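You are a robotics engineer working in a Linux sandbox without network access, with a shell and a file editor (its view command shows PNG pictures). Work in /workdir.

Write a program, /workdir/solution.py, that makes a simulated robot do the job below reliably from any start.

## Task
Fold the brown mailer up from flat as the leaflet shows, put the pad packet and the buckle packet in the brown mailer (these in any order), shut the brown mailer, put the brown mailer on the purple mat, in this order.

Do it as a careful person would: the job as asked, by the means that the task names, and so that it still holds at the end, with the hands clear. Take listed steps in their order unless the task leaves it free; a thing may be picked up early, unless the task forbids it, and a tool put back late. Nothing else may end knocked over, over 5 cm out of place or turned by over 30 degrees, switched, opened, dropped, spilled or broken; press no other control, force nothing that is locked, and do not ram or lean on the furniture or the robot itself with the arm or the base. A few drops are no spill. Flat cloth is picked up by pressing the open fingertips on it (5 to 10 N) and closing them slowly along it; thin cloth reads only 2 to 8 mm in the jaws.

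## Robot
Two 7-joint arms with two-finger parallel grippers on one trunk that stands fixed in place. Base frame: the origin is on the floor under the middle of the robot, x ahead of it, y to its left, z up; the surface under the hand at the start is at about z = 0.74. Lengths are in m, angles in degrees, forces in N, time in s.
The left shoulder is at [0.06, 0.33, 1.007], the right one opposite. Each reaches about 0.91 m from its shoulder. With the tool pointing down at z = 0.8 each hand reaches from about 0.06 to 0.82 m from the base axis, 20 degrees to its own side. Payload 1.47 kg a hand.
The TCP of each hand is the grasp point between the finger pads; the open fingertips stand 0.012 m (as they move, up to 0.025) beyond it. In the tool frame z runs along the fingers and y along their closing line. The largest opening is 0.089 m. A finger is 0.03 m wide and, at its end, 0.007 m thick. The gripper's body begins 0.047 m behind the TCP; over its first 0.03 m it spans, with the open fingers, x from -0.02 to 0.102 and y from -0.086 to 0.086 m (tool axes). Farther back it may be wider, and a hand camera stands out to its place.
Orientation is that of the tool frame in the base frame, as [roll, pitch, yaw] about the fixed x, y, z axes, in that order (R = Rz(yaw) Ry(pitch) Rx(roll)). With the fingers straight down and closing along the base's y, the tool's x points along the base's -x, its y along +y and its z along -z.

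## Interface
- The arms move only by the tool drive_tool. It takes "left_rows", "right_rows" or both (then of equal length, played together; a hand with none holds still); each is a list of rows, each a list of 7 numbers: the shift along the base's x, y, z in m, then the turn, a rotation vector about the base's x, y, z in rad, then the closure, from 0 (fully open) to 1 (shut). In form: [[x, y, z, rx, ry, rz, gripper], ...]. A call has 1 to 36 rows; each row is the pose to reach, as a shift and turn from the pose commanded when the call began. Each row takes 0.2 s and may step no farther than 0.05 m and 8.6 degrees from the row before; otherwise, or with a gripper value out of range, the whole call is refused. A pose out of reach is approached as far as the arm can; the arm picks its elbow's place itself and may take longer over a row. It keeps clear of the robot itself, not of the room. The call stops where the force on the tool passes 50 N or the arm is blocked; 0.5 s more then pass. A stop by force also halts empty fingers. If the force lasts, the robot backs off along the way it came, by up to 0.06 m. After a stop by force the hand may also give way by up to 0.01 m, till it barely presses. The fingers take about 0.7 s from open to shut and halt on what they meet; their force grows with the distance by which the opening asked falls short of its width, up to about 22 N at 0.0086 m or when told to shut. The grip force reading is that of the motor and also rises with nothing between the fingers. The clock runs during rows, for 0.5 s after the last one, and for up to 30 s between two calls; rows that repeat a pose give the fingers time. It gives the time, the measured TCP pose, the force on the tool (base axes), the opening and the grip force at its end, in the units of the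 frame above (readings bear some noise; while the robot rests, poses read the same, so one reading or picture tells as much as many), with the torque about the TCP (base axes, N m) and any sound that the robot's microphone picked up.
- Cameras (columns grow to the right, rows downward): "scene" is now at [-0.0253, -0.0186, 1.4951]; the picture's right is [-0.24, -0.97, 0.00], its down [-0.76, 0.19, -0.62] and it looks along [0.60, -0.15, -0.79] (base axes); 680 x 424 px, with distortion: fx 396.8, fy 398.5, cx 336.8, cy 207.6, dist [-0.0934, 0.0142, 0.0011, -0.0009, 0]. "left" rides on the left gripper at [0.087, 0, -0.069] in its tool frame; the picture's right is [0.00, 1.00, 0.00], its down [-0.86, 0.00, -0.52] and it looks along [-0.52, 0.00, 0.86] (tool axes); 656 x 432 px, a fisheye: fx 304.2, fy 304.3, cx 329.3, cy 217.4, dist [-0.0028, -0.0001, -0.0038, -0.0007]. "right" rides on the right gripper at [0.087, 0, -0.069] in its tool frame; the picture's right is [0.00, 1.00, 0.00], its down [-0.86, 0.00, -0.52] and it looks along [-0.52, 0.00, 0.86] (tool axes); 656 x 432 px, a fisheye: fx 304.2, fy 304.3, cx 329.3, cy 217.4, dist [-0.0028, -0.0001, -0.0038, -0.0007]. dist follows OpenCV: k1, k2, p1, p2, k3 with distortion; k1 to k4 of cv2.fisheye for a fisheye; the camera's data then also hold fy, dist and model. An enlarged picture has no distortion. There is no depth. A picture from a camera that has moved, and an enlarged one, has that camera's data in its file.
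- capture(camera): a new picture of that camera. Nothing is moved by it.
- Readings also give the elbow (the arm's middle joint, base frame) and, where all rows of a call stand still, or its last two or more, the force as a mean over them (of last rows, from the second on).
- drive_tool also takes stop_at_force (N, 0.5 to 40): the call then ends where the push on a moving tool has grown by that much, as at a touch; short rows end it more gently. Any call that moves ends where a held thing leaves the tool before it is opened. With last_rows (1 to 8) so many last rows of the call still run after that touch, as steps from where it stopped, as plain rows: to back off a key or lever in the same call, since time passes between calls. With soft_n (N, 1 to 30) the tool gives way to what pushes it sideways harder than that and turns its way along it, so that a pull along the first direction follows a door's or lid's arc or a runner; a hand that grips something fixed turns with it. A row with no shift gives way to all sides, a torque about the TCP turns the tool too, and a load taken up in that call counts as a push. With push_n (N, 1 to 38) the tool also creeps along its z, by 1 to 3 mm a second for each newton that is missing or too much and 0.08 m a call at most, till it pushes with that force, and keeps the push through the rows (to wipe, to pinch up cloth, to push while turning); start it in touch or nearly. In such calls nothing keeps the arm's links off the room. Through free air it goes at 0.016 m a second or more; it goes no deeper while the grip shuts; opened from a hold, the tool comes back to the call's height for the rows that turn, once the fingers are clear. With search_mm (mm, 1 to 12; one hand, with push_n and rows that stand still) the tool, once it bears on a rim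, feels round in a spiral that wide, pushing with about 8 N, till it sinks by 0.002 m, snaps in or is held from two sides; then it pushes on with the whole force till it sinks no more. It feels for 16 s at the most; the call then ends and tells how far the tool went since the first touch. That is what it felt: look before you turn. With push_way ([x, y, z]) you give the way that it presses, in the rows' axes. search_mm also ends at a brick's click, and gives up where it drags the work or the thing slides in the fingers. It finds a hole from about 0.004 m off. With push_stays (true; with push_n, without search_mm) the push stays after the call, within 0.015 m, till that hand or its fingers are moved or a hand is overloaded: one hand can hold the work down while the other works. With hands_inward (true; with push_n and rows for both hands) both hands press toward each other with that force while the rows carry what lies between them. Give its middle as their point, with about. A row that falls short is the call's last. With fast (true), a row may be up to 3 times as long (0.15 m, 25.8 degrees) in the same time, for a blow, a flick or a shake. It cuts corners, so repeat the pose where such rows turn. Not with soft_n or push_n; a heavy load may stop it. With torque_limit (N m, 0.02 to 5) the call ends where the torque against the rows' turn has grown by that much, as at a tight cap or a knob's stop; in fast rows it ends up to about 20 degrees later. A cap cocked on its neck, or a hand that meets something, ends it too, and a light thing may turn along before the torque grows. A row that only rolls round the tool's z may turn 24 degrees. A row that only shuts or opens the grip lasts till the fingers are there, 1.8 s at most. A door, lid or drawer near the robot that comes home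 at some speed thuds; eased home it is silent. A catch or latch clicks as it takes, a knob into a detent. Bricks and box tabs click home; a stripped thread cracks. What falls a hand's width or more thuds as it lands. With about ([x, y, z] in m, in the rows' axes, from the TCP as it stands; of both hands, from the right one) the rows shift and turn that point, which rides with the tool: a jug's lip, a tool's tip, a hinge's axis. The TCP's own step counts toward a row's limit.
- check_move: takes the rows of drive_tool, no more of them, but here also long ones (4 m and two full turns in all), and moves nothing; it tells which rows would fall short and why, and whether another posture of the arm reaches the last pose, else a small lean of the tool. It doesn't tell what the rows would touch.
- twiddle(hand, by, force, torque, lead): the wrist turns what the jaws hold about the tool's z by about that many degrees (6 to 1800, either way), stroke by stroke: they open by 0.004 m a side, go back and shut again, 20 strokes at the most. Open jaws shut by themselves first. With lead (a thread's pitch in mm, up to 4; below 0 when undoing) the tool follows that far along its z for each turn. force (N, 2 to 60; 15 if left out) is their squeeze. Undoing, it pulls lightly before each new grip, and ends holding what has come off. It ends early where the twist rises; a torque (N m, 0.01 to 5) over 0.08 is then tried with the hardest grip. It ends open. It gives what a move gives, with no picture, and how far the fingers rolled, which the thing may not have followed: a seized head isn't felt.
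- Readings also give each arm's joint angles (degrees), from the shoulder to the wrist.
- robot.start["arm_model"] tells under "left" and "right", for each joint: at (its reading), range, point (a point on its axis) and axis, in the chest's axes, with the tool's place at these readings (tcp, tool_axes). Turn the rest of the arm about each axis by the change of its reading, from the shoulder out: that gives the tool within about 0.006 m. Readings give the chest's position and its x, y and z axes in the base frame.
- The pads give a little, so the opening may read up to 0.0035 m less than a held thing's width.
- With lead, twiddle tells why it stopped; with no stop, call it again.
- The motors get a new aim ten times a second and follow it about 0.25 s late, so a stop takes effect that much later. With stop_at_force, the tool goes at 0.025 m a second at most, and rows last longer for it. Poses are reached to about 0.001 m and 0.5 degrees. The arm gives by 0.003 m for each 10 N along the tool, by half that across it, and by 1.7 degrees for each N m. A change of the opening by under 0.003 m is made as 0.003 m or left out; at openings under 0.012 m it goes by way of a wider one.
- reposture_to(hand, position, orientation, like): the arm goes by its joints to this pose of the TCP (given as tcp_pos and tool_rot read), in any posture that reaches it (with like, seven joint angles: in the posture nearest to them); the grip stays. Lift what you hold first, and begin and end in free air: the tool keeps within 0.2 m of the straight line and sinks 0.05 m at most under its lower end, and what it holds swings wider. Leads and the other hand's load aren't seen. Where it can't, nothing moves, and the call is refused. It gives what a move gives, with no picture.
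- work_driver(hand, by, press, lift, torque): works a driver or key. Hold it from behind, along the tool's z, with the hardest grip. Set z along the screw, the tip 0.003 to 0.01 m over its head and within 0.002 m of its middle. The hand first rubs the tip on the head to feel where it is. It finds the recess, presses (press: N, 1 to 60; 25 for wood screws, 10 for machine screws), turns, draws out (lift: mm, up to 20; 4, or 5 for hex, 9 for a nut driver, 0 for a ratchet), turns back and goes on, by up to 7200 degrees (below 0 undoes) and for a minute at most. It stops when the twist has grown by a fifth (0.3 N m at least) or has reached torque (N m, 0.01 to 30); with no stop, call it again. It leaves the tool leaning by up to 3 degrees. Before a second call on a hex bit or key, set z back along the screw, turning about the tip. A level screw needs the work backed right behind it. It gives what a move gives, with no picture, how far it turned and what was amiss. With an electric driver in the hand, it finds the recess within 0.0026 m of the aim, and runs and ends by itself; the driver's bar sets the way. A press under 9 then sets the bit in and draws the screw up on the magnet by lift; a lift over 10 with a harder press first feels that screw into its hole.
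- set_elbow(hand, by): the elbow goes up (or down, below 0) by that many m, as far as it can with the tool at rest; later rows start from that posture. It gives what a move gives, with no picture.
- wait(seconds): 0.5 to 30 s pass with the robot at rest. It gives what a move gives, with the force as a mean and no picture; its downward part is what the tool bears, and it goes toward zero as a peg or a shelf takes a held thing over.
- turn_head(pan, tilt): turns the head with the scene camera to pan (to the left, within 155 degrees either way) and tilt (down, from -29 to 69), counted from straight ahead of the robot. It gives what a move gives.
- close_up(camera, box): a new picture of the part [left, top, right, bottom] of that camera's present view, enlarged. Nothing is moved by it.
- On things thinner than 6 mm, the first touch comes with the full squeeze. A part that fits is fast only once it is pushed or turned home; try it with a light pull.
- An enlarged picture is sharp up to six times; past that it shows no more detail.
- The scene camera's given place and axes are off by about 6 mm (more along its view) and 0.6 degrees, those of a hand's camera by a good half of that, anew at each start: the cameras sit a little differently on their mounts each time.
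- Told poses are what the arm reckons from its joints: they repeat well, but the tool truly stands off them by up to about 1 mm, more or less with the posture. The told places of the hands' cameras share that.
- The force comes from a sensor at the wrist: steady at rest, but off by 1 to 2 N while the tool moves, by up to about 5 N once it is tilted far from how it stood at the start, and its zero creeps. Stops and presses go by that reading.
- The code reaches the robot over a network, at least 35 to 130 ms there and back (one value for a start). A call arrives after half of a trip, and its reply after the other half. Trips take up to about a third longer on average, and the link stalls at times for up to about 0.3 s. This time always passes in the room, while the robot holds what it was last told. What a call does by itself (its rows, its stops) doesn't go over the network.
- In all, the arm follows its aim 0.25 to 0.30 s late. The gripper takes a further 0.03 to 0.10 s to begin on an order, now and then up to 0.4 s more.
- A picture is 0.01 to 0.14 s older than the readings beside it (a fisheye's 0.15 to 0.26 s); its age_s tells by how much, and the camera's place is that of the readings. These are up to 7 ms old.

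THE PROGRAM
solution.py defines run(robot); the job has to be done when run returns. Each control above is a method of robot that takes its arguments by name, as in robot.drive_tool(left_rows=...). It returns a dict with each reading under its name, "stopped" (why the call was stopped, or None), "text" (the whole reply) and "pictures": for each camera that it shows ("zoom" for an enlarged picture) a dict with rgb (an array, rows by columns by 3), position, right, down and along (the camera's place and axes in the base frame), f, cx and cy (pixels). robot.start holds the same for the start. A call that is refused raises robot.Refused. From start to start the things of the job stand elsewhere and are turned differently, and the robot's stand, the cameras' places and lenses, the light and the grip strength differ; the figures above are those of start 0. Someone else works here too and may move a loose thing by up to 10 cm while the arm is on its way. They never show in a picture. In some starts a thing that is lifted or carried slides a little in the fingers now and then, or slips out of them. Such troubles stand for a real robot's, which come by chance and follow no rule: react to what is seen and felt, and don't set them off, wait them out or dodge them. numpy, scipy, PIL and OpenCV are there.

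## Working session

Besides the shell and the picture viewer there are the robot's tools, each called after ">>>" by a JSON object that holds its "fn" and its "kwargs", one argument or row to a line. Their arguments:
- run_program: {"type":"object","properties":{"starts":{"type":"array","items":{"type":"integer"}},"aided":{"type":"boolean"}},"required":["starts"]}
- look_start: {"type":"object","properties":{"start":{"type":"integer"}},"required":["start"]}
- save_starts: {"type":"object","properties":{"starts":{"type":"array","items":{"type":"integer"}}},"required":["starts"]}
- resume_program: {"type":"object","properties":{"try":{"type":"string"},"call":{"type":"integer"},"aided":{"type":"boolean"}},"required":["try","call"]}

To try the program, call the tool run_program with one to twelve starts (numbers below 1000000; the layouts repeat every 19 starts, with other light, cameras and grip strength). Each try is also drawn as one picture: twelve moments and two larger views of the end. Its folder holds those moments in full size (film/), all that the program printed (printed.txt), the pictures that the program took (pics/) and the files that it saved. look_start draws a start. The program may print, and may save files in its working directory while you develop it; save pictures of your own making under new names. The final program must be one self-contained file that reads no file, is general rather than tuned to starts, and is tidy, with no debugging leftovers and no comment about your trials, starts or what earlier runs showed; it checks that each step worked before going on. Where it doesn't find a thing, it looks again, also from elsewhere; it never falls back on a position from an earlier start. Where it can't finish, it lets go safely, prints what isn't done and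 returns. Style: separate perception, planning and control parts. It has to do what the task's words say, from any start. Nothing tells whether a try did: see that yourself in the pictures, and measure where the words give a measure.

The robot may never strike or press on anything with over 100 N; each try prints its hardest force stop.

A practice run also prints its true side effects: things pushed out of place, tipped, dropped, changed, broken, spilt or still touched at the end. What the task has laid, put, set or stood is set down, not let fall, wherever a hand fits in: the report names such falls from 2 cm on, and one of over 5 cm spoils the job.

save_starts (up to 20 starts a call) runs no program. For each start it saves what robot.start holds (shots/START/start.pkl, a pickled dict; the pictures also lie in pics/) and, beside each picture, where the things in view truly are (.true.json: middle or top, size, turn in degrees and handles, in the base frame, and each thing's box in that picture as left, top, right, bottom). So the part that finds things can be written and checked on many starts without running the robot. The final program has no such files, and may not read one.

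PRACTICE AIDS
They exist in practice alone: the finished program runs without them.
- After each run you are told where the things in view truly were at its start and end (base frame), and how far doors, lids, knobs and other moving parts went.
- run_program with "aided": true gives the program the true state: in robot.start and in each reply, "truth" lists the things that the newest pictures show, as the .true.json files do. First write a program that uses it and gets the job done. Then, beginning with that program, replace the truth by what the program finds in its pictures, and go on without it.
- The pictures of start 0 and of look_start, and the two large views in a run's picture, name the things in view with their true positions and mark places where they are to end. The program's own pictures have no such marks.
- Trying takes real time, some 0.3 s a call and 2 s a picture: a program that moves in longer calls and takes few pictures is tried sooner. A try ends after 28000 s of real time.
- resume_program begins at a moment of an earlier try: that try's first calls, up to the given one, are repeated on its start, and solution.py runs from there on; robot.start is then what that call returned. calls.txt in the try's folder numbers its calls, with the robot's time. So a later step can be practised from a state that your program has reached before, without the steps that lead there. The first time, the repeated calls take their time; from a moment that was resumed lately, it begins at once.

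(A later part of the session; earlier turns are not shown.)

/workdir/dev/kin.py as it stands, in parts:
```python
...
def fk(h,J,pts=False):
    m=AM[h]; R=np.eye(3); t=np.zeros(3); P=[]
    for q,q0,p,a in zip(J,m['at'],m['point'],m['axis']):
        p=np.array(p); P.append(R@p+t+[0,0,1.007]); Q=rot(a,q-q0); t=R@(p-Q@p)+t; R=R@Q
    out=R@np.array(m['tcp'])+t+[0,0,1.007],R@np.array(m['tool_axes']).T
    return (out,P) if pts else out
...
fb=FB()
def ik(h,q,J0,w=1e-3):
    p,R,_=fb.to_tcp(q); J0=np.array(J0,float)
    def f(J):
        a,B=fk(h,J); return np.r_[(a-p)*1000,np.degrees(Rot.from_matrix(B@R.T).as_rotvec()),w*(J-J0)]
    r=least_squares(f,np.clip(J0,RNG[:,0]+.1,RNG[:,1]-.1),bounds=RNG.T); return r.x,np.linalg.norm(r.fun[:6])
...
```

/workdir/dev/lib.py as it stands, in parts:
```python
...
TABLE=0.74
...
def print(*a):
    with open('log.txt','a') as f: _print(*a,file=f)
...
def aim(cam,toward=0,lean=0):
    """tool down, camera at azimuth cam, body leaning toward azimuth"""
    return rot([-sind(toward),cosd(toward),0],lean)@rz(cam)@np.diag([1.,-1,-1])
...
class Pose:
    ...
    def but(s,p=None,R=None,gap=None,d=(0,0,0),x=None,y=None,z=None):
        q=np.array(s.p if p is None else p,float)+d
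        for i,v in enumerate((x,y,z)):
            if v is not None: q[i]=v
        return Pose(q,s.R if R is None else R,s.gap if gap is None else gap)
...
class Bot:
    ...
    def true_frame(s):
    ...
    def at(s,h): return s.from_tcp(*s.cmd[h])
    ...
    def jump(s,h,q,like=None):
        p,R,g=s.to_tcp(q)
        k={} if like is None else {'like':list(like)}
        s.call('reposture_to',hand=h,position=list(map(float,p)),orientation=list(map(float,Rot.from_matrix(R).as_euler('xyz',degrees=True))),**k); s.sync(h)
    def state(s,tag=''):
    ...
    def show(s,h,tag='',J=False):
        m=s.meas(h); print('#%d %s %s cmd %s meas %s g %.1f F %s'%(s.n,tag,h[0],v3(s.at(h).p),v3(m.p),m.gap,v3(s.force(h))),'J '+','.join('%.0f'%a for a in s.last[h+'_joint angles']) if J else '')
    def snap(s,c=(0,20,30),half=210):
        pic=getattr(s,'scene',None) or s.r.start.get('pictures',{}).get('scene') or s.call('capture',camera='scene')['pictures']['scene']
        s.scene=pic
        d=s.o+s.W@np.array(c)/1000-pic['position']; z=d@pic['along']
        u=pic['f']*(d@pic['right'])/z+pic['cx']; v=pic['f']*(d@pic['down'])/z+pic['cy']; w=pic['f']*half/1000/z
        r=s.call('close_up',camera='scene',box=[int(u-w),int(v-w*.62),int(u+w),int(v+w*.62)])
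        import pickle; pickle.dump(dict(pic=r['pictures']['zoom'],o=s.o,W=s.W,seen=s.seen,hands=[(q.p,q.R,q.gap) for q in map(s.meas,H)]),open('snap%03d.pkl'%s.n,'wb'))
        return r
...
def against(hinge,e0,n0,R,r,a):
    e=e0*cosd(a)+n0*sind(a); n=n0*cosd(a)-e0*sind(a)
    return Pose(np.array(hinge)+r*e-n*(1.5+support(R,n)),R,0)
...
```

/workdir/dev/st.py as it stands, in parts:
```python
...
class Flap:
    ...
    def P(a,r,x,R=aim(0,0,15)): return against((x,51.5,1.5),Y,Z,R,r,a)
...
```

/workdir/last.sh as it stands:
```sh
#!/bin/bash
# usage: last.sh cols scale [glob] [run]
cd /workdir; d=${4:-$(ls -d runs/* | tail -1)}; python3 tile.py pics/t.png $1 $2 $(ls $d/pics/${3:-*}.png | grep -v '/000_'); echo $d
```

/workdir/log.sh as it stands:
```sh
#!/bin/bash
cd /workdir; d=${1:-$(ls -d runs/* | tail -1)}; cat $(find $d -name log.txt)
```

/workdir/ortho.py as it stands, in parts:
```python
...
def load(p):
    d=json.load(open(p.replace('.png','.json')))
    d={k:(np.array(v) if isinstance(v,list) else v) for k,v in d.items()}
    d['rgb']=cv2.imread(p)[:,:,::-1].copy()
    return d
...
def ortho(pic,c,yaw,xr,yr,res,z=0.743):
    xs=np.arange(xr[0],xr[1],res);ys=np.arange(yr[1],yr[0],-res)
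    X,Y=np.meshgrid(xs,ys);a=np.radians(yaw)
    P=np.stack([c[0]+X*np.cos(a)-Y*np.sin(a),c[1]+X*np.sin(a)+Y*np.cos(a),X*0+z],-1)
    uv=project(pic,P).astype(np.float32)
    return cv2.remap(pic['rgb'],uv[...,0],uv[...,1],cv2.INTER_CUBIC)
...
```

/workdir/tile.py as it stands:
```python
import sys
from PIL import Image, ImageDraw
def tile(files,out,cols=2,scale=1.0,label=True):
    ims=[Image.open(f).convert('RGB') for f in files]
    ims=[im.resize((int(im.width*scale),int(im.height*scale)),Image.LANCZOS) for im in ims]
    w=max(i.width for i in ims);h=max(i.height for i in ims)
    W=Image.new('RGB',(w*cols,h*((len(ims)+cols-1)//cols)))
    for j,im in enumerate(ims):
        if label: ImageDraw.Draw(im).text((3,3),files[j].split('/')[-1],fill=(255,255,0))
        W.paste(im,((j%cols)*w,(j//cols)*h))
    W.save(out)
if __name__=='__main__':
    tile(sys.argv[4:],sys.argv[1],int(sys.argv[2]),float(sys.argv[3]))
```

>>> {"fn": "resume_program", "kwargs": {
  "try": "046_start10",
  "call": 228,
  "aided": true
}}

```text
start 10: the program ran to its end; ended at 480 s after 17 calls; force stops 0; side effects: spares box right roll is still touched; picture: runs/047_start10/film.png
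truly, at the start (base frame, m): brown mailer middle [0.483, 0.019, 0.741], turned -103.0 degrees; pad packet middle [0.728, 0.32, 0.748], turned -75.0 degrees; brown mailer inside top [0.486, 0.018, 0.743], turned -103.0 degrees; buckle packet middle [0.71, 0.427, 0.748], turned -177.0 degrees; purple mat top [0.57, -0.35, 0.742], turned -90.0 degrees; brown mailer right wall top middle [0.449, -0.126, 0.741], turned to -0.0 degrees (shut 90.0, open 0.0); brown mailer right outer wall middle [0.456, -0.095, 0.741], turned to -0.0 degrees (shut 90.0, open 0.0); brown mailer right inner wall middle [0.441, -0.156, 0.741], turned to -0.0 degrees (shut 90.0, open 0.0); brown mailer right front ear middle [0.382, -0.068, 0.741], turned to -0.0 degrees (shut 90.0, open 0.0); brown mailer right back ear middle [0.535, -0.104, 0.741], turned to 0.0 degrees (shut 90.0, open 0.0); brown mailer front wall middle [0.405, 0.037, 0.741], turned to 0.0 degrees (shut 90.0, open 0.0); brown mailer back wall middle [0.561, 0.0, 0.741], turned to -0.0 degrees (shut 90.0, open 0.0); brown mailer right lid wing middle [0.615, -0.113, 0.741], turned to 0.0 degrees (shut 90.0, open 0.0); lamp box middle [0.46, 0.771, 0.761], turned -3.0 degrees; brown mailer lid middle [0.637, -0.017, 0.741], turned to -0.0 degrees (shut 90.0, open 0.0); pad box middle [0.46, 0.859, 0.756], turned -2.0 degrees
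truly, at the end (base frame, m): brown mailer middle [0.478, 0.04, 0.741], turned -90.0 degrees; pad packet middle [0.728, 0.32, 0.748], turned -75.0 degrees; buckle packet middle [0.71, 0.427, 0.748], turned -177.0 degrees; brown mailer right wall top middle [0.479, -0.045, 0.798], turned to 93.0 degrees (shut 90.0, open 0.0); brown mailer right outer wall middle [0.479, -0.048, 0.77], turned to 89.5 degrees (shut 90.0, open 0.0); brown mailer right lid wing middle [0.48, -0.037, 0.776], turned to 89.1 degrees (shut 90.0, open 0.0); brown mailer right inner wall middle [0.479, -0.041, 0.77], turned to 86.3 degrees (shut 90.0, open 0.0); brown mailer right front ear middle [0.449, -0.045, 0.769], turned to 89.5 degrees (shut 90.0, open 0.0); brown mailer lid middle [0.479, 0.04, 0.797], turned to 91.0 degrees (shut 90.0, open 0.0); brown mailer tuck flap middle [0.43, 0.04, 0.77], turned to 88.6 degrees (shut 90.0, open 0.0); brown mailer back wall middle [0.529, 0.041, 0.77], turned to 91.1 degrees (shut 90.0, open 0.0); brown mailer front wall middle [0.427, 0.04, 0.77], turned to 89.3 degrees (shut 90.0, open 0.0); brown mailer left wall top middle [0.478, 0.126, 0.798], turned to 92.4 degrees (shut 90.0, open 0.0); brown mailer left outer wall middle [0.478, 0.129, 0.77], turned to 89.5 degrees (shut 90.0, open 0.0); brown mailer left front ear middle [0.449, 0.125, 0.769], turned to 89.4 degrees (shut 90.0, open 0.0); brown mailer left lid wing middle [0.479, 0.118, 0.776], turned to 88.9 degrees (shut 90.0, open 0.0)
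truly, parts that move: brown mailer right wall top turns from 90 (shut) to 0 (open) degrees: -0 at the start, -0 to 94.3 on the way, 93 at the end; brown mailer right outer wall turns from 90 (shut) to 0 (open) degrees: -0 at the start, -0 to 90.4 on the way, 89.5 at the end; brown mailer right inner wall turns from 90 (shut) to 0 (open) degrees: -0 at the start, -0 to 86.5 on the way, 86.3 at the end; brown mailer right front ear turns from 90 (shut) to 0 (open) degrees: -0 at the start, -0 to 89.5 on the way, 89.5 at the end; brown mailer right back ear turns from 90 (shut) to 0 (open) degrees: 0 at the start, 0 to 0 on the way, 0 at the end; brown mailer front wall turns from 90 (shut) to 0 (open) degrees: 0 at the start, 0 to 90.5 on the way, 89.3 at the end; brown mailer back wall turns from 90 (shut) to 0 (open) degrees: -0 at the start, -0 to 91.3 on the way, 91.1 at the end; brown mailer right lid wing turns from 90 (shut) to 0 (open) degrees: 0 at the start, 0 to 89.1 on the way, 89.1 at the end
```

```bash
cd /workdir; ./log.sh; ./last.sh 2 1 '*zoom'
```

```text
frame 0.4794 0.0404 -90.31
#0 : F=90 B=92 lid=61 tuck=112 LFe=89 Lo=90 Lt=92 Li=87 Ro=90 Rt=93 Ri=86 Lw=88 Rw=89 | box 0.4,-0.4,1.0 yaw -90 tilt 0
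#1  l cmd -40.0,-24.8,75.9 meas -40.5,-24.5,77.8 g 49.6 F 0.8,2.8,3.5 J -44,38,82,130,-57,53,-17
#1 : lid=64 tuck=105 | box -0.5,-1.3,1.0 yaw -90 tilt 0
#2  l cmd -40.0,-28.6,73.8 meas -40.4,-28.0,75.0 g 49.6 F 0.3,3.0,2.9 J -42,42,81,126,-52,58,-21
#2 : lid=70 tuck=103 | box -0.5,-1.3,1.0 yaw -90 tilt 0
#3  l cmd -40.0,-30.8,69.4 meas -40.4,-30.2,71.2 g 49.6 F 1.0,3.1,3.4 J -40,43,80,124,-50,60,-23
#3 : lid=76 tuck=100 | box -0.5,-1.3,1.0 yaw -90 tilt 0
#4  l cmd -40.0,-31.6,65.5 meas -40.8,-31.6,66.3 g 49.2 F -0.9,1.5,3.1 J -39,45,78,122,-49,61,-24
#4 : B=91 lid=84 tuck=96 | box -0.5,-2.3,1.0 yaw -90 tilt 0
#5  l cmd -40.0,-32.2,61.9 meas -40.7,-32.0,64.5 g 49.2 F -0.4,1.1,4.7 J -38,45,78,121,-48,62,-25
#5 : lid=86 tuck=93 | box -0.5,-2.3,1.0 yaw -90 tilt 0
#6  l cmd -40.0,-32.2,59.8 meas -40.8,-31.9,61.3 g 49.2 F -1.6,0.5,3.9 J -36,47,76,119,-46,65,-26
#6 : lid=91 tuck=88 | box -0.5,-2.3,1.0 yaw -90 tilt 0
#7  l cmd -40.0,-32.2,57.8 meas -40.6,-31.2,61.4 g 49.2 F -1.4,1.6,6.7 J -35,48,76,117,-45,66,-28
#7 :  | box -0.5,-2.3,1.0 yaw -90 tilt 0
#11  l cmd -40.0,-32.2,62.8 meas -41.0,-32.6,62.9 g 48.8 F -0.1,0.1,0.0 
#11 : RFe=90 | box -0.5,-2.3,1.0 yaw -90 tilt 0
#12  l cmd -40.0,-32.2,67.8 meas -41.0,-32.9,68.3 g 48.8 F 0.0,-0.2,0.0 
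#12 :  | box -0.5,-2.3,1.0 yaw -90 tilt 0
#13  l cmd -40.0,-32.2,77.8 meas -40.4,-32.3,78.8 g 48.8 F 0.2,0.1,0.3 
#13 :  | box -0.5,-2.3,1.0 yaw -90 tilt 0
#14  l cmd -40.0,-32.2,117.8 meas -40.4,-32.1,119.2 g 48.8 F -0.3,0.4,0.3 
#14 :  | box -0.5,-2.3,1.0 yaw -90 tilt 0
#17 :  | box -0.5,-2.3,1.0 yaw -90 tilt 0
runs/047_start10
```

View /workdir/pics/t.png

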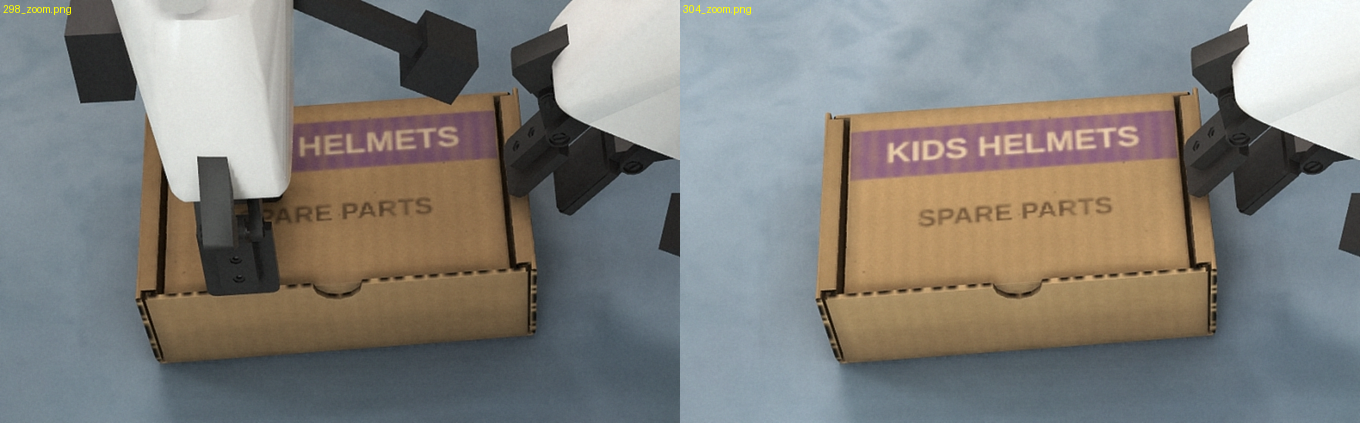

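```bash
cd /workdir; python3 - <<'E'
import json,glob
for s in range(19):
    T={}
    for f in glob.glob(f'shots/{s}/pics/*.true.json'):
        d=json.load(open(f))
        for t in (d if isinstance(d,list) else d.get('things',d)): T[t['name']]=t
    m=T['brown mailer']; mat=T.get('purple mat',{})
    print(s,'mat',mat.get('top',mat.get('centre')),'box',m['centre'],m['yaw'],m.get('tilt'),'pad',T['pad packet']['centre'][:2],T['pad packet']['yaw'],'buck',T['buckle packet']['centre'][:2],T['buckle packet']['yaw'],{k[13:]:round(v['now'],1) for k,v in T.items() if 'now' in v and k.startswith('brown') and abs(v['now'])>0.3}) if 'pad packet' in T and 'buckle packet' in T else print(s,mat.get('top',mat.get('centre')),m['centre'],m['yaw'],[ (k,v['centre']) for k,v in T.items() if 'packet' in k])
print(mat)
E
```

```text
0 mat [0.62, -0.45, 0.742] box [0.697, -0.086, 0.741] 92.0 0 pad [0.518, 0.122] -80.0 buck [0.478, 0.209] -5.0 {}
1 mat [0.57, -0.45, 0.742] box [0.477, -0.129, 0.741] -97.0 0 pad [0.698, 0.091] 61.0 buck [0.773, 0.2] 101.0 {}
2 mat [0.62, -0.3, 0.742] box [0.537, 0.06, 0.741] -57.0 0 pad [0.519, 0.338] -155.0 buck [0.717, 0.36] 37.0 {}
3 mat [0.57, -0.4, 0.742] box [0.482, -0.086, 0.742] -94.0 0 pad [0.478, 0.319] -126.0 buck [0.668, 0.158] -56.0 {'right outer wall': 1.0}
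4 mat [0.57, -0.4, 0.742] box [0.525, -0.103, 0.741] -46.0 0 pad [0.503, 0.155] -36.0 buck [0.703, 0.331] 149.0 {}
5 mat [0.52, -0.4, 0.742] box [0.467, -0.047, 0.741] -136.0 0 pad [0.531, 0.221] -171.0 buck [0.381, 0.162] -89.0 {}
6 mat [0.57, -0.35, 0.742] box [0.514, 0.032, 0.741] -69.0 0 pad [0.437, 0.315] -147.0 buck [0.588, 0.302] -27.0 {}
7 mat [0.62, -0.45, 0.742] box [0.567, -0.083, 0.741] -63.0 0 pad [0.835, 0.209] -152.0 buck [0.601, 0.33] -140.0 {}
8 mat [0.47, -0.45, 0.742] box [0.43, -0.156, 0.742] -60.0 0 pad [0.345, 0.15] 4.0 buck [0.55, 0.197] -36.0 {'right outer wall': 1.1}
9 mat [0.47, -0.35, 0.742] box [0.458, -0.076, 0.741] -19.0 0 pad [0.355, 0.307] 22.0 buck [0.64, 0.28] 134.0 {}
10 mat [0.57, -0.35, 0.742] box [0.483, 0.019, 0.741] -103.0 0 pad [0.728, 0.32] -75.0 buck [0.71, 0.427] -177.0 {}
11 mat [0.57, -0.35, 0.742] box [0.52, -0.035, 0.741] -118.0 0 pad [0.529, 0.342] 41.0 buck [0.42, 0.247] -129.0 {}
12 mat [0.62, -0.4, 0.742] box [0.617, 0.097, 0.741] -151.0 0 pad [0.526, 0.332] 158.0 buck [0.775, 0.319] -137.0 {}
13 mat [0.52, -0.45, 0.742] box [0.478, -0.043, 0.741] -170.0 0 pad [0.414, 0.207] -100.0 buck [0.575, 0.192] -61.0 {}
14 mat [0.57, -0.35, 0.742] box [0.576, -0.029, 0.742] -134.0 0 pad [0.738, 0.236] 176.0 buck [0.584, 0.221] -37.0 {}
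15 mat [0.52, -0.4, 0.742] box [0.533, -0.028, 0.741] -179.0 0 pad [0.62, 0.221] -102.0 buck [0.448, 0.176] -33.0 {}
16 mat [0.57, -0.3, 0.742] box [0.539, 0.054, 0.741] -46.0 0 pad [0.469, 0.433] -47.0 buck [0.477, 0.309] -40.0 {}
17 mat [0.47, -0.4, 0.742] box [0.422, 0.023, 0.741] -113.0 0 pad [0.326, 0.306] 27.0 buck [0.641, 0.149] -164.0 {}
18 mat [0.57, -0.45, 0.742] box [0.606, -0.087, 0.741] 136.0 0 pad [0.736, 0.1] 164.0 buck [0.585, 0.179] -152.0 {}
{'name': 'purple mat', 'top': [0.57, -0.45, 0.742], 'size': [0.22, 0.17], 'yaw': -90.0}
```

```bash
cd /workdir; python3 - <<'E'
exec(open('/workdir/dev/kin.py').read())
def L(x,y,lean,tw,cam): 
    q=against((-88.2,0,1.5),Z,X,aim(cam,tw,lean),36,0); return q.but(d=fb.W.T@np.array([x-.475,y-.04,0])*1000)
for l0,l1,tw,cam in ((40,40,-160,-70),(30,55,-160,-70),(30,55,-150,-60),(45,45,-150,-60),(30,55,180,-90)):
  for mx,my in ((.62,-.45),(.47,-.45)):
    J=np.array([36,14,0,137,-20,30,-120.]); print(l0,l1,tw,mx,my)
    for t in np.linspace(0,1,21):
        q=L(.475+(mx-.475)*t,.04+(my-.04)*t,l0+(l1-l0)*t,tw,cam); J,e=ik('left',q,J,.02)
        if round(t*20)%5==0: P=fk('left',J,True)[1]; print('   ',J.round(),round(e,1),'elbow z %.0f wrist z %.0f d %.0f'%((P[3][2]-.74)*1000,(P[4][2]-.74)*1000,1000*np.linalg.norm(P[4]-P[0])))
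E
```

```text
40 40 -160 0.62 -0.45
    [ -66.   44.   66.  150.  -34.    1. -137.] 0.1 elbow z 462 wrist z 212 d 295
    [ -32.   42.   54.  136.  -25.   -5. -127.] 0.0 elbow z 466 wrist z 206 d 360
    [  -4.   46.   42.  116.  -19.   -2. -121.] 0.0 elbow z 442 wrist z 203 d 449
    [  18.   57.   33.   87.  -16.    8. -116.] 0.0 elbow z 388 wrist z 201 d 552
    [  44.   88.   21.   23.   -2.   29. -120.] 5.5 elbow z 230 wrist z 186 d 649
40 40 -160 0.47 -0.45
    [ -66.   44.   66.  150.  -34.    1. -137.] 0.1 elbow z 462 wrist z 212 d 295
    [ -32.   37.   55.  143.  -23.  -10. -127.] 0.0 elbow z 481 wrist z 206 d 325
    [   0.   38.   41.  130.  -11.  -12. -121.] 0.0 elbow z 475 wrist z 203 d 388
    [  28.   43.   26.  110.   -3.   -6. -116.] 0.0 elbow z 447 wrist z 201 d 473
    [  47.   57.   15.   80.   -1.    6. -108.] 0.0 elbow z 386 wrist z 199 d 570
30 55 -160 0.62 -0.45
    [ -60.   33.   69.  148.  -22.    7. -137.] 0.1 elbow z 503 wrist z 246 d 304
    [ -29.   38.   53.  135.  -18.   -2. -130.] 0.0 elbow z 479 wrist z 222 d 364
    [  -5.   47.   43.  117.  -14.   -6. -126.] 0.0 elbow z 438 wrist z 196 d 443
    [  13.   61.   38.   92.  -12.   -4. -125.] 0.0 elbow z 373 wrist z 169 d 536
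    [  33.   85.   40.   43.  -11.   10. -129.] 0.0 elbow z 253 wrist z 145 d 639
30 55 -160 0.47 -0.45
    [ -60.   33.   69.  148.  -22.    7. -137.] 0.1 elbow z 503 wrist z 246 d 304
    [ -30.   34.   55.  142.  -16.   -6. -129.] 0.0 elbow z 493 wrist z 221 d 330
    [  -2.   40.   43.  131.   -8.  -15. -126.] 0.0 elbow z 468 wrist z 196 d 383
    [  19.   49.   35.  113.   -1.  -20. -125.] 0.0 elbow z 425 wrist z 170 d 459
    [  37.   63.   30.   87.    4.  -18. -125.] 0.0 elbow z 361 wrist z 142 d 549
30 55 -150 0.62 -0.45
    [ -56.   27.   65.  151.  -25.   -0. -122.] 0.1 elbow z 517 wrist z 240 d 289
    [ -19.   31.   45.  139.  -16.  -10. -117.] 0.0 elbow z 497 wrist z 216 d 349
    [   7.   41.   32.  120.   -9.  -14. -116.] 0.0 elbow z 458 wrist z 191 d 430
    [  25.   55.   25.   95.   -4.  -12. -115.] 0.0 elbow z 395 wrist z 164 d 526
    [  41.   79.   21.   49.   -2.    0. -113.] 0.0 elbow z 274 wrist z 136 d 632
30 55 -150 0.47 -0.45
    [ -56.   27.   65.  151.  -25.   -0. -122.] 0.1 elbow z 517 wrist z 240 d 289
    [ -19.   28.   46.  145.  -13.  -14. -117.] 0.0 elbow z 510 wrist z 216 d 315
    [  11.   35.   34.  133.    1.  -23. -118.] 0.0 elbow z 483 wrist z 192 d 373
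    [  32.   46.   25.  114.   12.  -26. -120.] 0.0 elbow z 438 wrist z 167 d 454
    [  50.   60.   17.   87.   20.  -23. -121.] 0.0 elbow z 371 wrist z 139 d 551
45 45 -150 0.62 -0.45
    [ -4.  27.  -1. 145. -74. -43. -78.] 0.1 elbow z 504 wrist z 177 d 320
    [  8.  32.   7. 134. -58. -33. -76.] 0.0 elbow z 489 wrist z 177 d 369
    [ 17.  41.  13. 115. -50. -21. -72.] 0.0 elbow z 455 wrist z 178 d 450
    [ 22.  56.  23.  89. -47.  -4. -74.] 0.0 elbow z 390 wrist z 178 d 545
    [ 38.  85.  35.  34. -36.  22. -94.] 0.0 elbow z 251 wrist z 175 d 646
45 45 -150 0.47 -0.45
    [ -4.  27.  -1. 145. -74. -43. -78.] 0.1 elbow z 504 wrist z 177 d 320
    [ 12.  28.   5. 143. -49. -37. -83.] 0.0 elbow z 501 wrist z 176 d 327
    [ 29.  33.   7. 132. -30. -29. -84.] 0.0 elbow z 485 wrist z 176 d 380
    [ 45.  42.   5. 113. -18. -19. -83.] 0.0 elbow z 451 wrist z 176 d 461
    [ 56.  55.   2.  85. -12.  -5. -81.] 0.0 elbow z 390 wrist z 176 d 557
30 55 180 0.62 -0.45
    [ -58.   37.   69.  139.  -11.   23. -164.] 0.1 elbow z 490 wrist z 262 d 344
    [ -34.   46.   60.  126.  -10.   17. -157.] 0.0 elbow z 452 wrist z 239 d 405
    [ -14.   57.   54.  107.  -10.   16. -154.] 0.0 elbow z 401 wrist z 215 d 482
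    [   5.   71.   52.   79.   -9.   20. -153.] 0.0 elbow z 332 wrist z 191 d 572
    [  37.   94.   51.   23.   -0.   27. -160.] 9.4 elbow z 216 wrist z 155 d 649
30 55 180 0.47 -0.45
    [ -58.   37.   69.  139.  -11.   23. -164.] 0.1 elbow z 490 wrist z 262 d 344
    [ -37.   43.   63.  134.   -9.   13. -157.] 0.0 elbow z 466 wrist z 238 d 370
    [ -16.   50.   56.  123.   -8.    5. -152.] 0.0 elbow z 431 wrist z 213 d 419
    [   3.   60.   52.  106.   -6.    1. -149.] 0.0 elbow z 384 wrist z 187 d 488
    [  21.   74.   51.   80.   -6.    3. -149.] 0.0 elbow z 318 wrist z 161 d 571
```

```bash
cd /workdir/dev; cat >> st.py <<'E'
def clamp_poses(it,lean=20,up=0):
    L=against((-88.2,0,1.5),Z,X,aim(-60,-150,lean),34,0).but(d=(it,0,up))
    R=aim(180,0,20); R=against((88.2,0,1.5),Z,-X,R,34,0).but(d=(-it,0,up),gap=56)
    return L,R
def carry(b,x,y,lean1):
    lean0=getattr(b,'lean0',20)
    def go(qs,**k): 
        ok=b.go(left=[q[0] for q in qs],right=[q[1] for q in qs],**k); b.show('left',J=1); b.show('right',J=1); b.state(); assert ok
    go([clamp_poses(-12,lean0),clamp_poses(-2,lean0)]+[clamp_poses(4,lean0)]*2)
    go([clamp_poses(4,lean0,u) for u in (3,8,14)])
    d=b.W.T@(np.array([x,y,TABLE])-b.o)*1000
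    P=[[q.but(d=d*t) for q in clamp_poses(4,lean0+(lean1-lean0)*t,14)] for t in np.linspace(0,1,25)[1:]]
    for k in range(4): go(P[k*6:k*6+6])
    b.o=np.array([x,y,TABLE]); b.lean0=lean1
    go([clamp_poses(4,lean1,u) for u in (8,4,1)]); go([clamp_poses(it,lean1,1) for it in (0,-4,-12)]); b.snap()
E
cat > r.py <<'E'
def run(robot):
    b=Bot(robot); b.true_frame(); b.state()
    b.go(right=[b.at('right').but(d=(2,0,10)),b.at('right').but(d=(50,0,60))])
    L,R=clamp_poses(-30,20,50)
    b.jump('left',L.but(gap=b.at('left').gap),[-50,25,65,148,-20,15,-125]); b.jump('right',R.but(gap=b.at('right').gap),[-40,17,71,129,-22,48,-50])
    carry(b,.605,-.44,55); b.true_frame(); carry(b,.57,-.35,45)
E
./mk st.py r.py
```

```text
(no output)
```

>>> {"fn": "resume_program", "kwargs": {
  "try": "047_start10",
  "call": 245,
  "aided": true
}}

```text
start 10: the program ran to its end; ended at 515 s after 22 calls; force stops 0; side effects: none; picture: runs/048_start10/film.png
truly, at the start (base frame, m): brown mailer middle [0.483, 0.019, 0.741], turned -103.0 degrees; pad packet middle [0.728, 0.32, 0.748], turned -75.0 degrees; brown mailer inside top [0.486, 0.018, 0.743], turned -103.0 degrees; buckle packet middle [0.71, 0.427, 0.748], turned -177.0 degrees; purple mat top [0.57, -0.35, 0.742], turned -90.0 degrees; brown mailer right wall top middle [0.449, -0.126, 0.741], turned to -0.0 degrees (shut 90.0, open 0.0); brown mailer right outer wall middle [0.456, -0.095, 0.741], turned to -0.0 degrees (shut 90.0, open 0.0); brown mailer right inner wall middle [0.441, -0.156, 0.741], turned to -0.0 degrees (shut 90.0, open 0.0); brown mailer right front ear middle [0.382, -0.068, 0.741], turned to -0.0 degrees (shut 90.0, open 0.0); brown mailer right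 back ear middle [0.535, -0.104, 0.741], turned to 0.0 degrees (shut 90.0, open 0.0); brown mailer front wall middle [0.405, 0.037, 0.741], turned to 0.0 degrees (shut 90.0, open 0.0); brown mailer back wall middle [0.561, 0.0, 0.741], turned to -0.0 degrees (shut 90.0, open 0.0); brown mailer right lid wing middle [0.615, -0.113, 0.741], turned to 0.0 degrees (shut 90.0, open 0.0); lamp box middle [0.46, 0.771, 0.761], turned -3.0 degrees; brown mailer lid middle [0.637, -0.017, 0.741], turned to -0.0 degrees (shut 90.0, open 0.0); pad box middle [0.46, 0.859, 0.756], turned -2.0 degrees
truly, at the end (base frame, m): brown mailer middle [0.57, -0.35, 0.743], turned -89.0 degrees; pad packet middle [0.728, 0.32, 0.748], turned -75.0 degrees; brown mailer inside top [0.574, -0.349, 0.745], turned -89.0 degrees; brown mailer right wall top middle [0.571, -0.435, 0.8], turned to 92.5 degrees (shut 90.0, open 0.0); brown mailer right outer wall middle [0.572, -0.438, 0.772], turned to 89.5 degrees (shut 90.0, open 0.0); brown mailer left wall top middle [0.569, -0.264, 0.8], turned to 92.0 degrees (shut 90.0, open 0.0); brown mailer left outer wall middle [0.569, -0.261, 0.772], turned to 89.5 degrees (shut 90.0, open 0.0); brown mailer right inner wall middle [0.571, -0.431, 0.773], turned to 86.8 degrees (shut 90.0, open 0.0); brown mailer right lid wing middle [0.572, -0.427, 0.778], turned to 89.0 degrees (shut 90.0, open 0.0); brown mailer left inner wall middle [0.569, -0.268, 0.773], turned to 87.3 degrees (shut 90.0, open 0.0); brown mailer left front ear middle [0.54, -0.265, 0.771], turned to 90.0 degrees (shut 90.0, open 0.0); brown mailer left lid wing middle [0.57, -0.272, 0.778], turned to 88.9 degrees (shut 90.0, open 0.0); brown mailer right front ear middle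 [0.542, -0.435, 0.771], turned to 89.6 degrees (shut 90.0, open 0.0); brown mailer lid middle [0.571, -0.349, 0.799], turned to 90.6 degrees (shut 90.0, open 0.0); brown mailer tuck flap middle [0.522, -0.35, 0.773], turned to 88.9 degrees (shut 90.0, open 0.0); brown mailer front wall middle [0.519, -0.35, 0.772], turned to 89.4 degrees (shut 90.0, open 0.0)
truly, parts that move: brown mailer right wall top turns from 90 (shut) to 0 (open) degrees: -0 at the start, -0 to 93 on the way, 92.5 at the end; brown mailer right outer wall turns from 90 (shut) to 0 (open) degrees: -0 at the start, -0 to 90.4 on the way, 89.5 at the end; brown mailer right inner wall turns from 90 (shut) to 0 (open) degrees: -0 at the start, -0 to 86.8 on the way, 86.8 at the end; brown mailer right front ear turns from 90 (shut) to 0 (open) degrees: -0 at the start, -0 to 90.5 on the way, 89.6 at the end; brown mailer right back ear turns from 90 (shut) to 0 (open) degrees: 0 at the start, 0 to 0 on the way, 0 at the end; brown mailer front wall turns from 90 (shut) to 0 (open) degrees: 0 at the start, 0 to 89.5 on the way, 89.4 at the end; brown mailer back wall turns from 90 (shut) to 0 (open) degrees: -0 at the start, -0 to 91.2 on the way, 91 at the end; brown mailer right lid wing turns from 90 (shut) to 0 (open) degrees: 0 at the start, 0 to 89.1 on the way, 89 at the end
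```

```bash
cd /workdir; ./log.sh; ./last.sh 2 1 '*zoom'
```

```text
frame 0.4784 0.0404 -89.67
#0 : F=89 B=91 lid=91 tuck=89 RFe=90 Lo=90 Lt=92 Ro=90 Rt=93 Ri=86 Lw=89 Rw=89 | box 0.4,-0.4,1.0 yaw -90 tilt 0
#4  l cmd -97.4,0.0,35.5 meas -101.1,0.7,34.5 g 0.0 F -6.3,0.0,0.1 J -46,21,62,145,-19,11,-120
#4  r cmd 99.0,0.0,35.5 meas 102.3,0.9,35.0 g 55.9 F 6.4,0.5,-0.2 J -34,34,59,131,-23,26,-51
#4 : Lo=90 Li=87 Ro=90 | box -0.6,0.6,2.0 yaw -90 tilt 0
#5  l cmd -97.4,0.0,49.5 meas -101.4,0.8,47.8 g 0.0 F -6.4,-0.3,0.1 J -52,20,68,145,-17,14,-121
#5  r cmd 99.0,0.0,49.5 meas 102.5,0.8,48.2 g 55.9 F 6.4,0.5,-0.2 J -36,32,62,131,-22,27,-52
#5 :  | box -0.6,0.6,15.0 yaw -90 tilt 0
#6  l cmd 23.3,31.0,49.5 meas 19.1,31.4,48.0 g 0.0 F -6.0,0.3,0.2 J -18,26,45,135,-22,3,-107
#6  r cmd 219.2,31.0,49.5 meas 222.0,31.6,49.6 g 55.9 F 5.8,0.2,-0.2 J -56,34,67,131,-20,33,-67
#6 :  | box 118.6,30.9,16.0 yaw -90 tilt 1
#7  l cmd 144.1,61.9,49.5 meas 140.8,62.9,48.0 g 0.0 F -5.6,-0.1,0.1 J 9,37,28,119,-22,-6,-99
#7  r cmd 339.5,61.9,49.5 meas 343.4,62.4,49.7 g 55.9 F 5.8,0.2,-0.3 J -66,38,64,124,-21,42,-80
#7 : B=92 | box 239.8,63.2,16.0 yaw -90 tilt 1
#8  l cmd 265.0,92.9,49.5 meas 261.3,93.9,47.7 g 0.0 F -5.0,-0.2,0.0 J 26,51,20,97,-19,-9,-96
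#8  r cmd 459.8,92.9,49.5 meas 463.7,93.0,49.3 g 55.9 F 4.9,0.5,-0.3 J -69,45,60,109,-24,53,-91
#8 : B=91 | box 359.9,93.5,16.0 yaw -90 tilt 1
#9  l cmd 386.0,123.8,49.5 meas 383.4,125.8,48.2 g 0.0 F -5.8,0.2,0.2 J 38,73,19,60,-18,-4,-96
#9  r cmd 580.1,123.8,49.5 meas 584.7,123.7,49.8 g 55.9 F 5.5,0.8,-0.2 J -66,54,53,86,-24,66,-102
#9 :  | box 481.1,124.8,17.0 yaw -90 tilt 2
#10  l cmd -95.2,0.0,36.5 meas -97.8,1.4,36.3 g 0.0 F -4.8,0.1,0.5 J 39,75,19,58,-18,-5,-96
#10  r cmd 99.0,0.0,36.5 meas 103.4,-0.0,37.7 g 55.9 F 5.2,0.2,0.4 J -65,55,52,86,-25,64,-102
#10 :  | box 0.0,1.0,5.0 yaw -90 tilt 2
#11  l cmd -111.2,0.0,36.5 meas -111.5,-0.2,36.2 g 0.0 F -0.1,0.3,0.5 J 37,72,19,64,-19,-8,-96
#11  r cmd 115.0,0.0,36.5 meas 114.7,-0.4,36.2 g 55.6 F -0.1,0.1,0.0 J -65,56,52,84,-25,66,-104
#11 : Lo=90 Ro=90 | box -1.0,-1.0,3.0 yaw -89 tilt 0
frame 0.6041 -0.4389 -89.25
#14  l cmd -95.2,0.0,35.5 meas -97.3,0.9,34.6 g 0.0 F -5.2,-0.5,1.4 J 38,75,19,59,-18,-5,-96
#14  r cmd 99.0,0.0,35.5 meas 103.8,-0.3,36.4 g 55.9 F 5.0,0.6,-0.4 J -65,55,52,87,-25,64,-103
#14 : LFe=90 RFe=90 Lo=90 Ro=90 | box 1.1,0.9,4.0 yaw -90 tilt 0
#15  l cmd -95.2,0.0,49.5 meas -97.6,0.8,47.1 g 0.0 F -5.1,-0.4,0.5 J 38,73,19,61,-18,-5,-95
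#15  r cmd 99.0,0.0,49.5 meas 103.6,-0.5,50.3 g 55.9 F 4.9,0.7,-0.1 J -65,54,52,86,-24,66,-103
#15 :  | box 1.1,-0.1,17.0 yaw -90 tilt 1
#16  l cmd -117.7,-8.2,49.5 meas -120.8,-6.8,48.0 g 0.0 F -4.6,-0.2,0.1 J 37,66,17,71,-18,-7,-93
#16  r cmd 76.6,-8.2,49.5 meas 80.9,-8.1,49.7 g 55.9 F 4.9,0.7,-0.2 J -67,52,54,92,-25,63,-100
#16 :  | box -22.0,-7.8,17.0 yaw -90 tilt 0
#17  l cmd -140.2,-16.5,49.5 meas -143.4,-14.8,47.1 g 0.0 F -4.9,-0.3,0.0 J 36,62,16,78,-19,-6,-92
#17  r cmd 54.3,-16.5,49.5 meas 58.7,-15.8,50.3 g 55.9 F 5.0,0.7,-0.1 J -69,50,56,97,-24,60,-98
#17 :  | box -44.1,-15.6,17.0 yaw -90 tilt 1
#18  l cmd -162.7,-24.7,49.5 meas -165.7,-22.9,47.5 g 0.0 F -5.0,-0.4,0.0 J 34,57,16,85,-20,-6,-92
#18  r cmd 31.9,-24.7,49.5 meas 36.3,-24.5,49.9 g 55.9 F 5.0,0.8,-0.3 J -70,47,57,102,-24,58,-97
#18 :  | box -66.2,-23.3,17.0 yaw -90 tilt 1
#19  l cmd -185.3,-33.0,49.5 meas -188.3,-31.7,47.2 g 0.0 F -5.2,-0.9,0.0 J 32,53,17,91,-20,-5,-91
#19  r cmd 9.6,-33.0,49.5 meas 14.0,-32.8,49.4 g 55.9 F 5.3,0.8,-0.2 J -71,45,58,107,-23,55,-95
#19 : F=91 | box -89.3,-32.0,16.0 yaw -90 tilt 0
#20  l cmd -95.9,-0.0,36.5 meas -99.3,1.2,34.9 g 0.0 F -5.0,-0.5,1.1 J 32,54,16,90,-20,-7,-91
#20  r cmd 99.0,0.0,36.5 meas 103.2,0.4,36.8 g 55.9 F 5.4,0.6,-0.1 J -70,46,57,107,-24,54,-95
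#20 : F=89 | box 0.0,1.0,4.0 yaw -90 tilt 0
#21  l cmd -111.9,-0.0,36.5 meas -112.4,-0.1,36.5 g 0.0 F 0.5,-0.0,0.7 J 30,53,17,94,-21,-8,-92
#21  r cmd 115.0,-0.0,36.5 meas 114.9,0.0,36.4 g 55.6 F 0.0,0.4,-0.1 J -70,47,56,105,-24,55,-97
#21 : RFe=90 Lo=90 Ro=90 | box 0.0,0.0,3.0 yaw -89 tilt 0
runs/048_start10
```

View /workdir/pics/t.png

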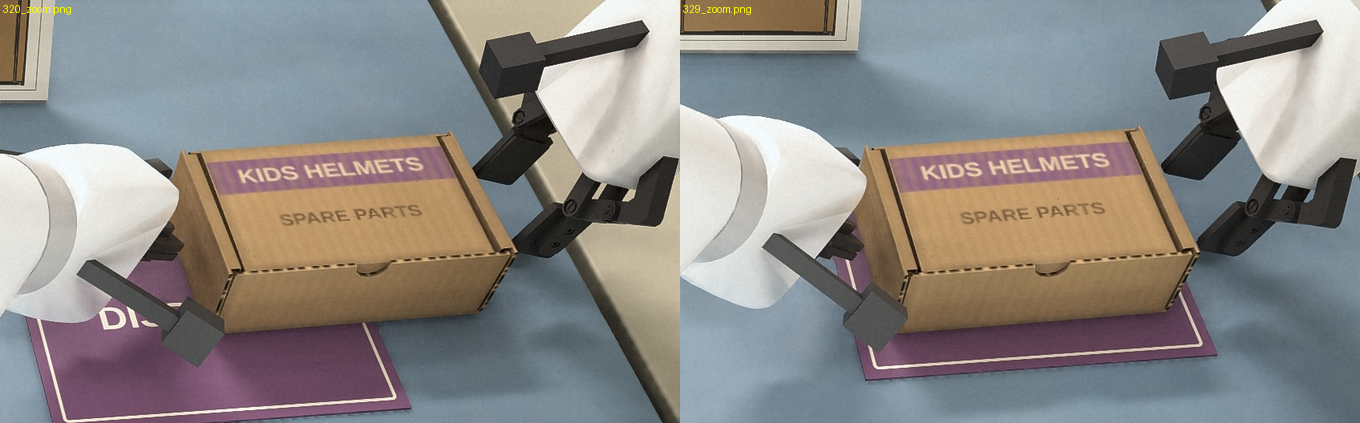

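```bash
cd /workdir; for d in runs/*; do echo $d $(stat -c %y $d/calls.txt | cut -c12-19) $(tail -1 $d/calls.txt | cut -c1-20); done | column -c 200; cat ortho.py; cat tile.py
```

```text
import json,numpy as np,cv2
def load(p):
    d=json.load(open(p.replace('.png','.json')))
    d={k:(np.array(v) if isinstance(v,list) else v) for k,v in d.items()}
    d['rgb']=cv2.imread(p)[:,:,::-1].copy()
    return d
def project(pic,P):
    d=np.asarray(P,float)-pic['position']
    x,y,z=d@pic['right'],d@pic['down'],d@pic['along']
    m=pic.get('model')
    if m=='fisheye':
        r=np.hypot(x,y)+1e-12;t=np.arctan2(r,z);k=pic['dist']
        s=t*(1+k[0]*t**2+k[1]*t**4+k[2]*t**6+k[3]*t**8)/r
        u,v=x*s,y*s
    else:
        u,v=x/z,y/z
        if m=='radial':
            k1,k2,p1,p2,k3=pic['dist'];r2=u*u+v*v;s=1+k1*r2+k2*r2**2+k3*r2**3
            u,v=u*s+2*p1*u*v+p2*(r2+2*u*u),v*s+p1*(r2+2*v*v)+2*p2*u*v
    return np.stack([pic['f']*u+pic['cx'],pic.get('fy',pic['f'])*v+pic['cy']],-1)
def ortho(pic,c,yaw,xr,yr,res,z=0.743):
    xs=np.arange(xr[0],xr[1],res);ys=np.arange(yr[1],yr[0],-res)
    X,Y=np.meshgrid(xs,ys);a=np.radians(yaw)
    P=np.stack([c[0]+X*np.cos(a)-Y*np.sin(a),c[1]+X*np.sin(a)+Y*np.cos(a),X*0+z],-1)
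    uv=project(pic,P).astype(np.float32)
    return cv2.remap(pic['rgb'],uv[...,0],uv[...,1],cv2.INTER_CUBIC)
if __name__=='__main__':
    p=load('runs/002_start1/pics/008_zoom.png')
    res=1/3000
    im=ortho(p,(0.477,-0.129),-97.3,(-.23,.23),(-.13,.28),res)
    for x in np.arange(-.22,.23,.02):
        u=int((x+.23)/res);cv2.line(im,(u,0),(u,im.shape[0]),(255,255,255),1);cv2.putText(im,str(round(x*1000)),(u+2,12),0,.4,(255,255,0))
    for y in np.arange(-.12,.28,.02):
        v=int((.28-y)/res);cv2.line(im,(0,v),(im.shape[1],v),(255,255,255),1);cv2.putText(im,str(round(y*1000)),(2,v-2),0,.4,(255,255,0))
    im0=ortho(p,(0.477,-0.129),-97.3,(-.23,.23),(-.13,.28),res)
    cv2.imwrite('pics/t.png',cv2.addWeighted(im,.5,im0,.5,0)[:,:,::-1])
import sys
from PIL import Image, ImageDraw
def tile(files,out,cols=2,scale=1.0,label=True):
    ims=[Image.open(f).convert('RGB') for f in files]
    ims=[im.resize((int(im.width*scale),int(im.height*scale)),Image.LANCZOS) for im in ims]
    w=max(i.width for i in ims);h=max(i.height for i in ims)
    W=Image.new('RGB',(w*cols,h*((len(ims)+cols-1)//cols)))
    for j,im in enumerate(ims):
        if label: ImageDraw.Draw(im).text((3,3),files[j].split('/')[-1],fill=(255,255,0))
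        W.paste(im,((j%cols)*w,(j//cols)*h))
    W.save(out)
if __name__=='__main__':
    tile(sys.argv[4:],sys.argv[1],int(sys.argv[2]),float(sys.argv[3]))bash: column: command not found
```

```bash
cd /workdir; for d in runs/*; do echo -n "$(basename $d) $(stat -c %y $d/calls.txt | cut -c12-19) $(tail -1 $d/calls.txt | cut -d' ' -f1,2); "; done; echo; python3 - <<'E'
import numpy as np,cv2,json
from ortho import *
ims=[]
for s in (0,8,9,12,16,17):
    p=load(f'shots/{s}/pics/000_scene.png')
    im=ortho(p,(0,0),-90,(-.85,.75),(.15,1.1),1/330,0.74).copy()
    for x in np.arange(.2,1.1,.1): v=int((1.1-x)*330); cv2.line(im,(0,v),(12,v),(255,255,0)); cv2.putText(im,'%.1f'%x,(12,v+4),0,.35,(255,255,0))
    for y in np.arange(-.7,.85,.1): u=int((.85-y)*330); cv2.line(im,(u,300),(u,314),(255,255,0)); cv2.putText(im,'%d'%round(y*10),(u-6,298),0,.35,(255,255,0))
    ims.append(im)
cv2.imwrite('pics/t.png',np.vstack([np.hstack(ims[:3]),np.hstack(ims[3:])])[:,:,::-1])
E
```

```text
002_start1 00:00:00 10 0.5; 003_start10 00:00:00 31 48.3; 004_start10 00:00:00 9 16.3; 005_start10 00:00:00 23 29.4; 006_start10 00:00:00 24 71.8; 007_start10 00:00:00 22 55.2; 008_start10 00:00:00 7 15.0; 009_start10 00:00:00 8 16.0; 010_start10 00:00:00 8 14.7; 011_start10 00:00:00 7 11.5; 012_start10 00:00:00 31 88.4; 013_start10 00:00:00 32 100.9; 014_start10 00:00:00 47 137.5; 015_start10 00:00:00 51 174.0; 016_start10 00:00:00 10 20.5; 017_start10 00:00:00 32 51.6; 018_start10 00:00:00 35 69.4; 019_start10 00:00:00 34 86.0; 020_start10 00:00:00 24 56.7; 021_start10 00:00:00 50 112.8; 022_start10 00:00:00 45 72.2; 023_start10 00:00:00 11 29.9; 024_start10 00:00:00 53 108.1; 025_start10 00:00:00 39 76.9; 026_start10 00:00:00 37 71.8; 027_start10 00:00:00 37 71.7; 028_start10 00:00:00 55 112.3; 029_start10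 00:00:00 69 137.7; 030_start10 00:00:00 99 193.4; 031_start10 00:00:00 117 222.8; 032_start10 00:00:00 100 198.6; 033_start10 00:00:00 118 210.8; 034_start10 00:00:00 118 213.3; 035_start10 00:00:00 114 222.0; 036_start10 00:00:00 113 224.0; 037_start10 00:00:00 117 227.0; 038_start10 00:00:00 141 267.2; 039_start10 00:00:00 145 282.4; 040_start10 00:00:00 162 311.6; 041_start10 00:00:00 160 315.5; 042_start10 00:00:00 180 339.5; 043_start10 00:00:00 189 357.0; 044_start10 00:00:00 195 375.1; 045_start10 00:00:00 203 391.2; 046_start10 00:00:00 229 442.2; 047_start10 00:00:00 245 479.9; 048_start10 00:00:00 267 515.4; 
```

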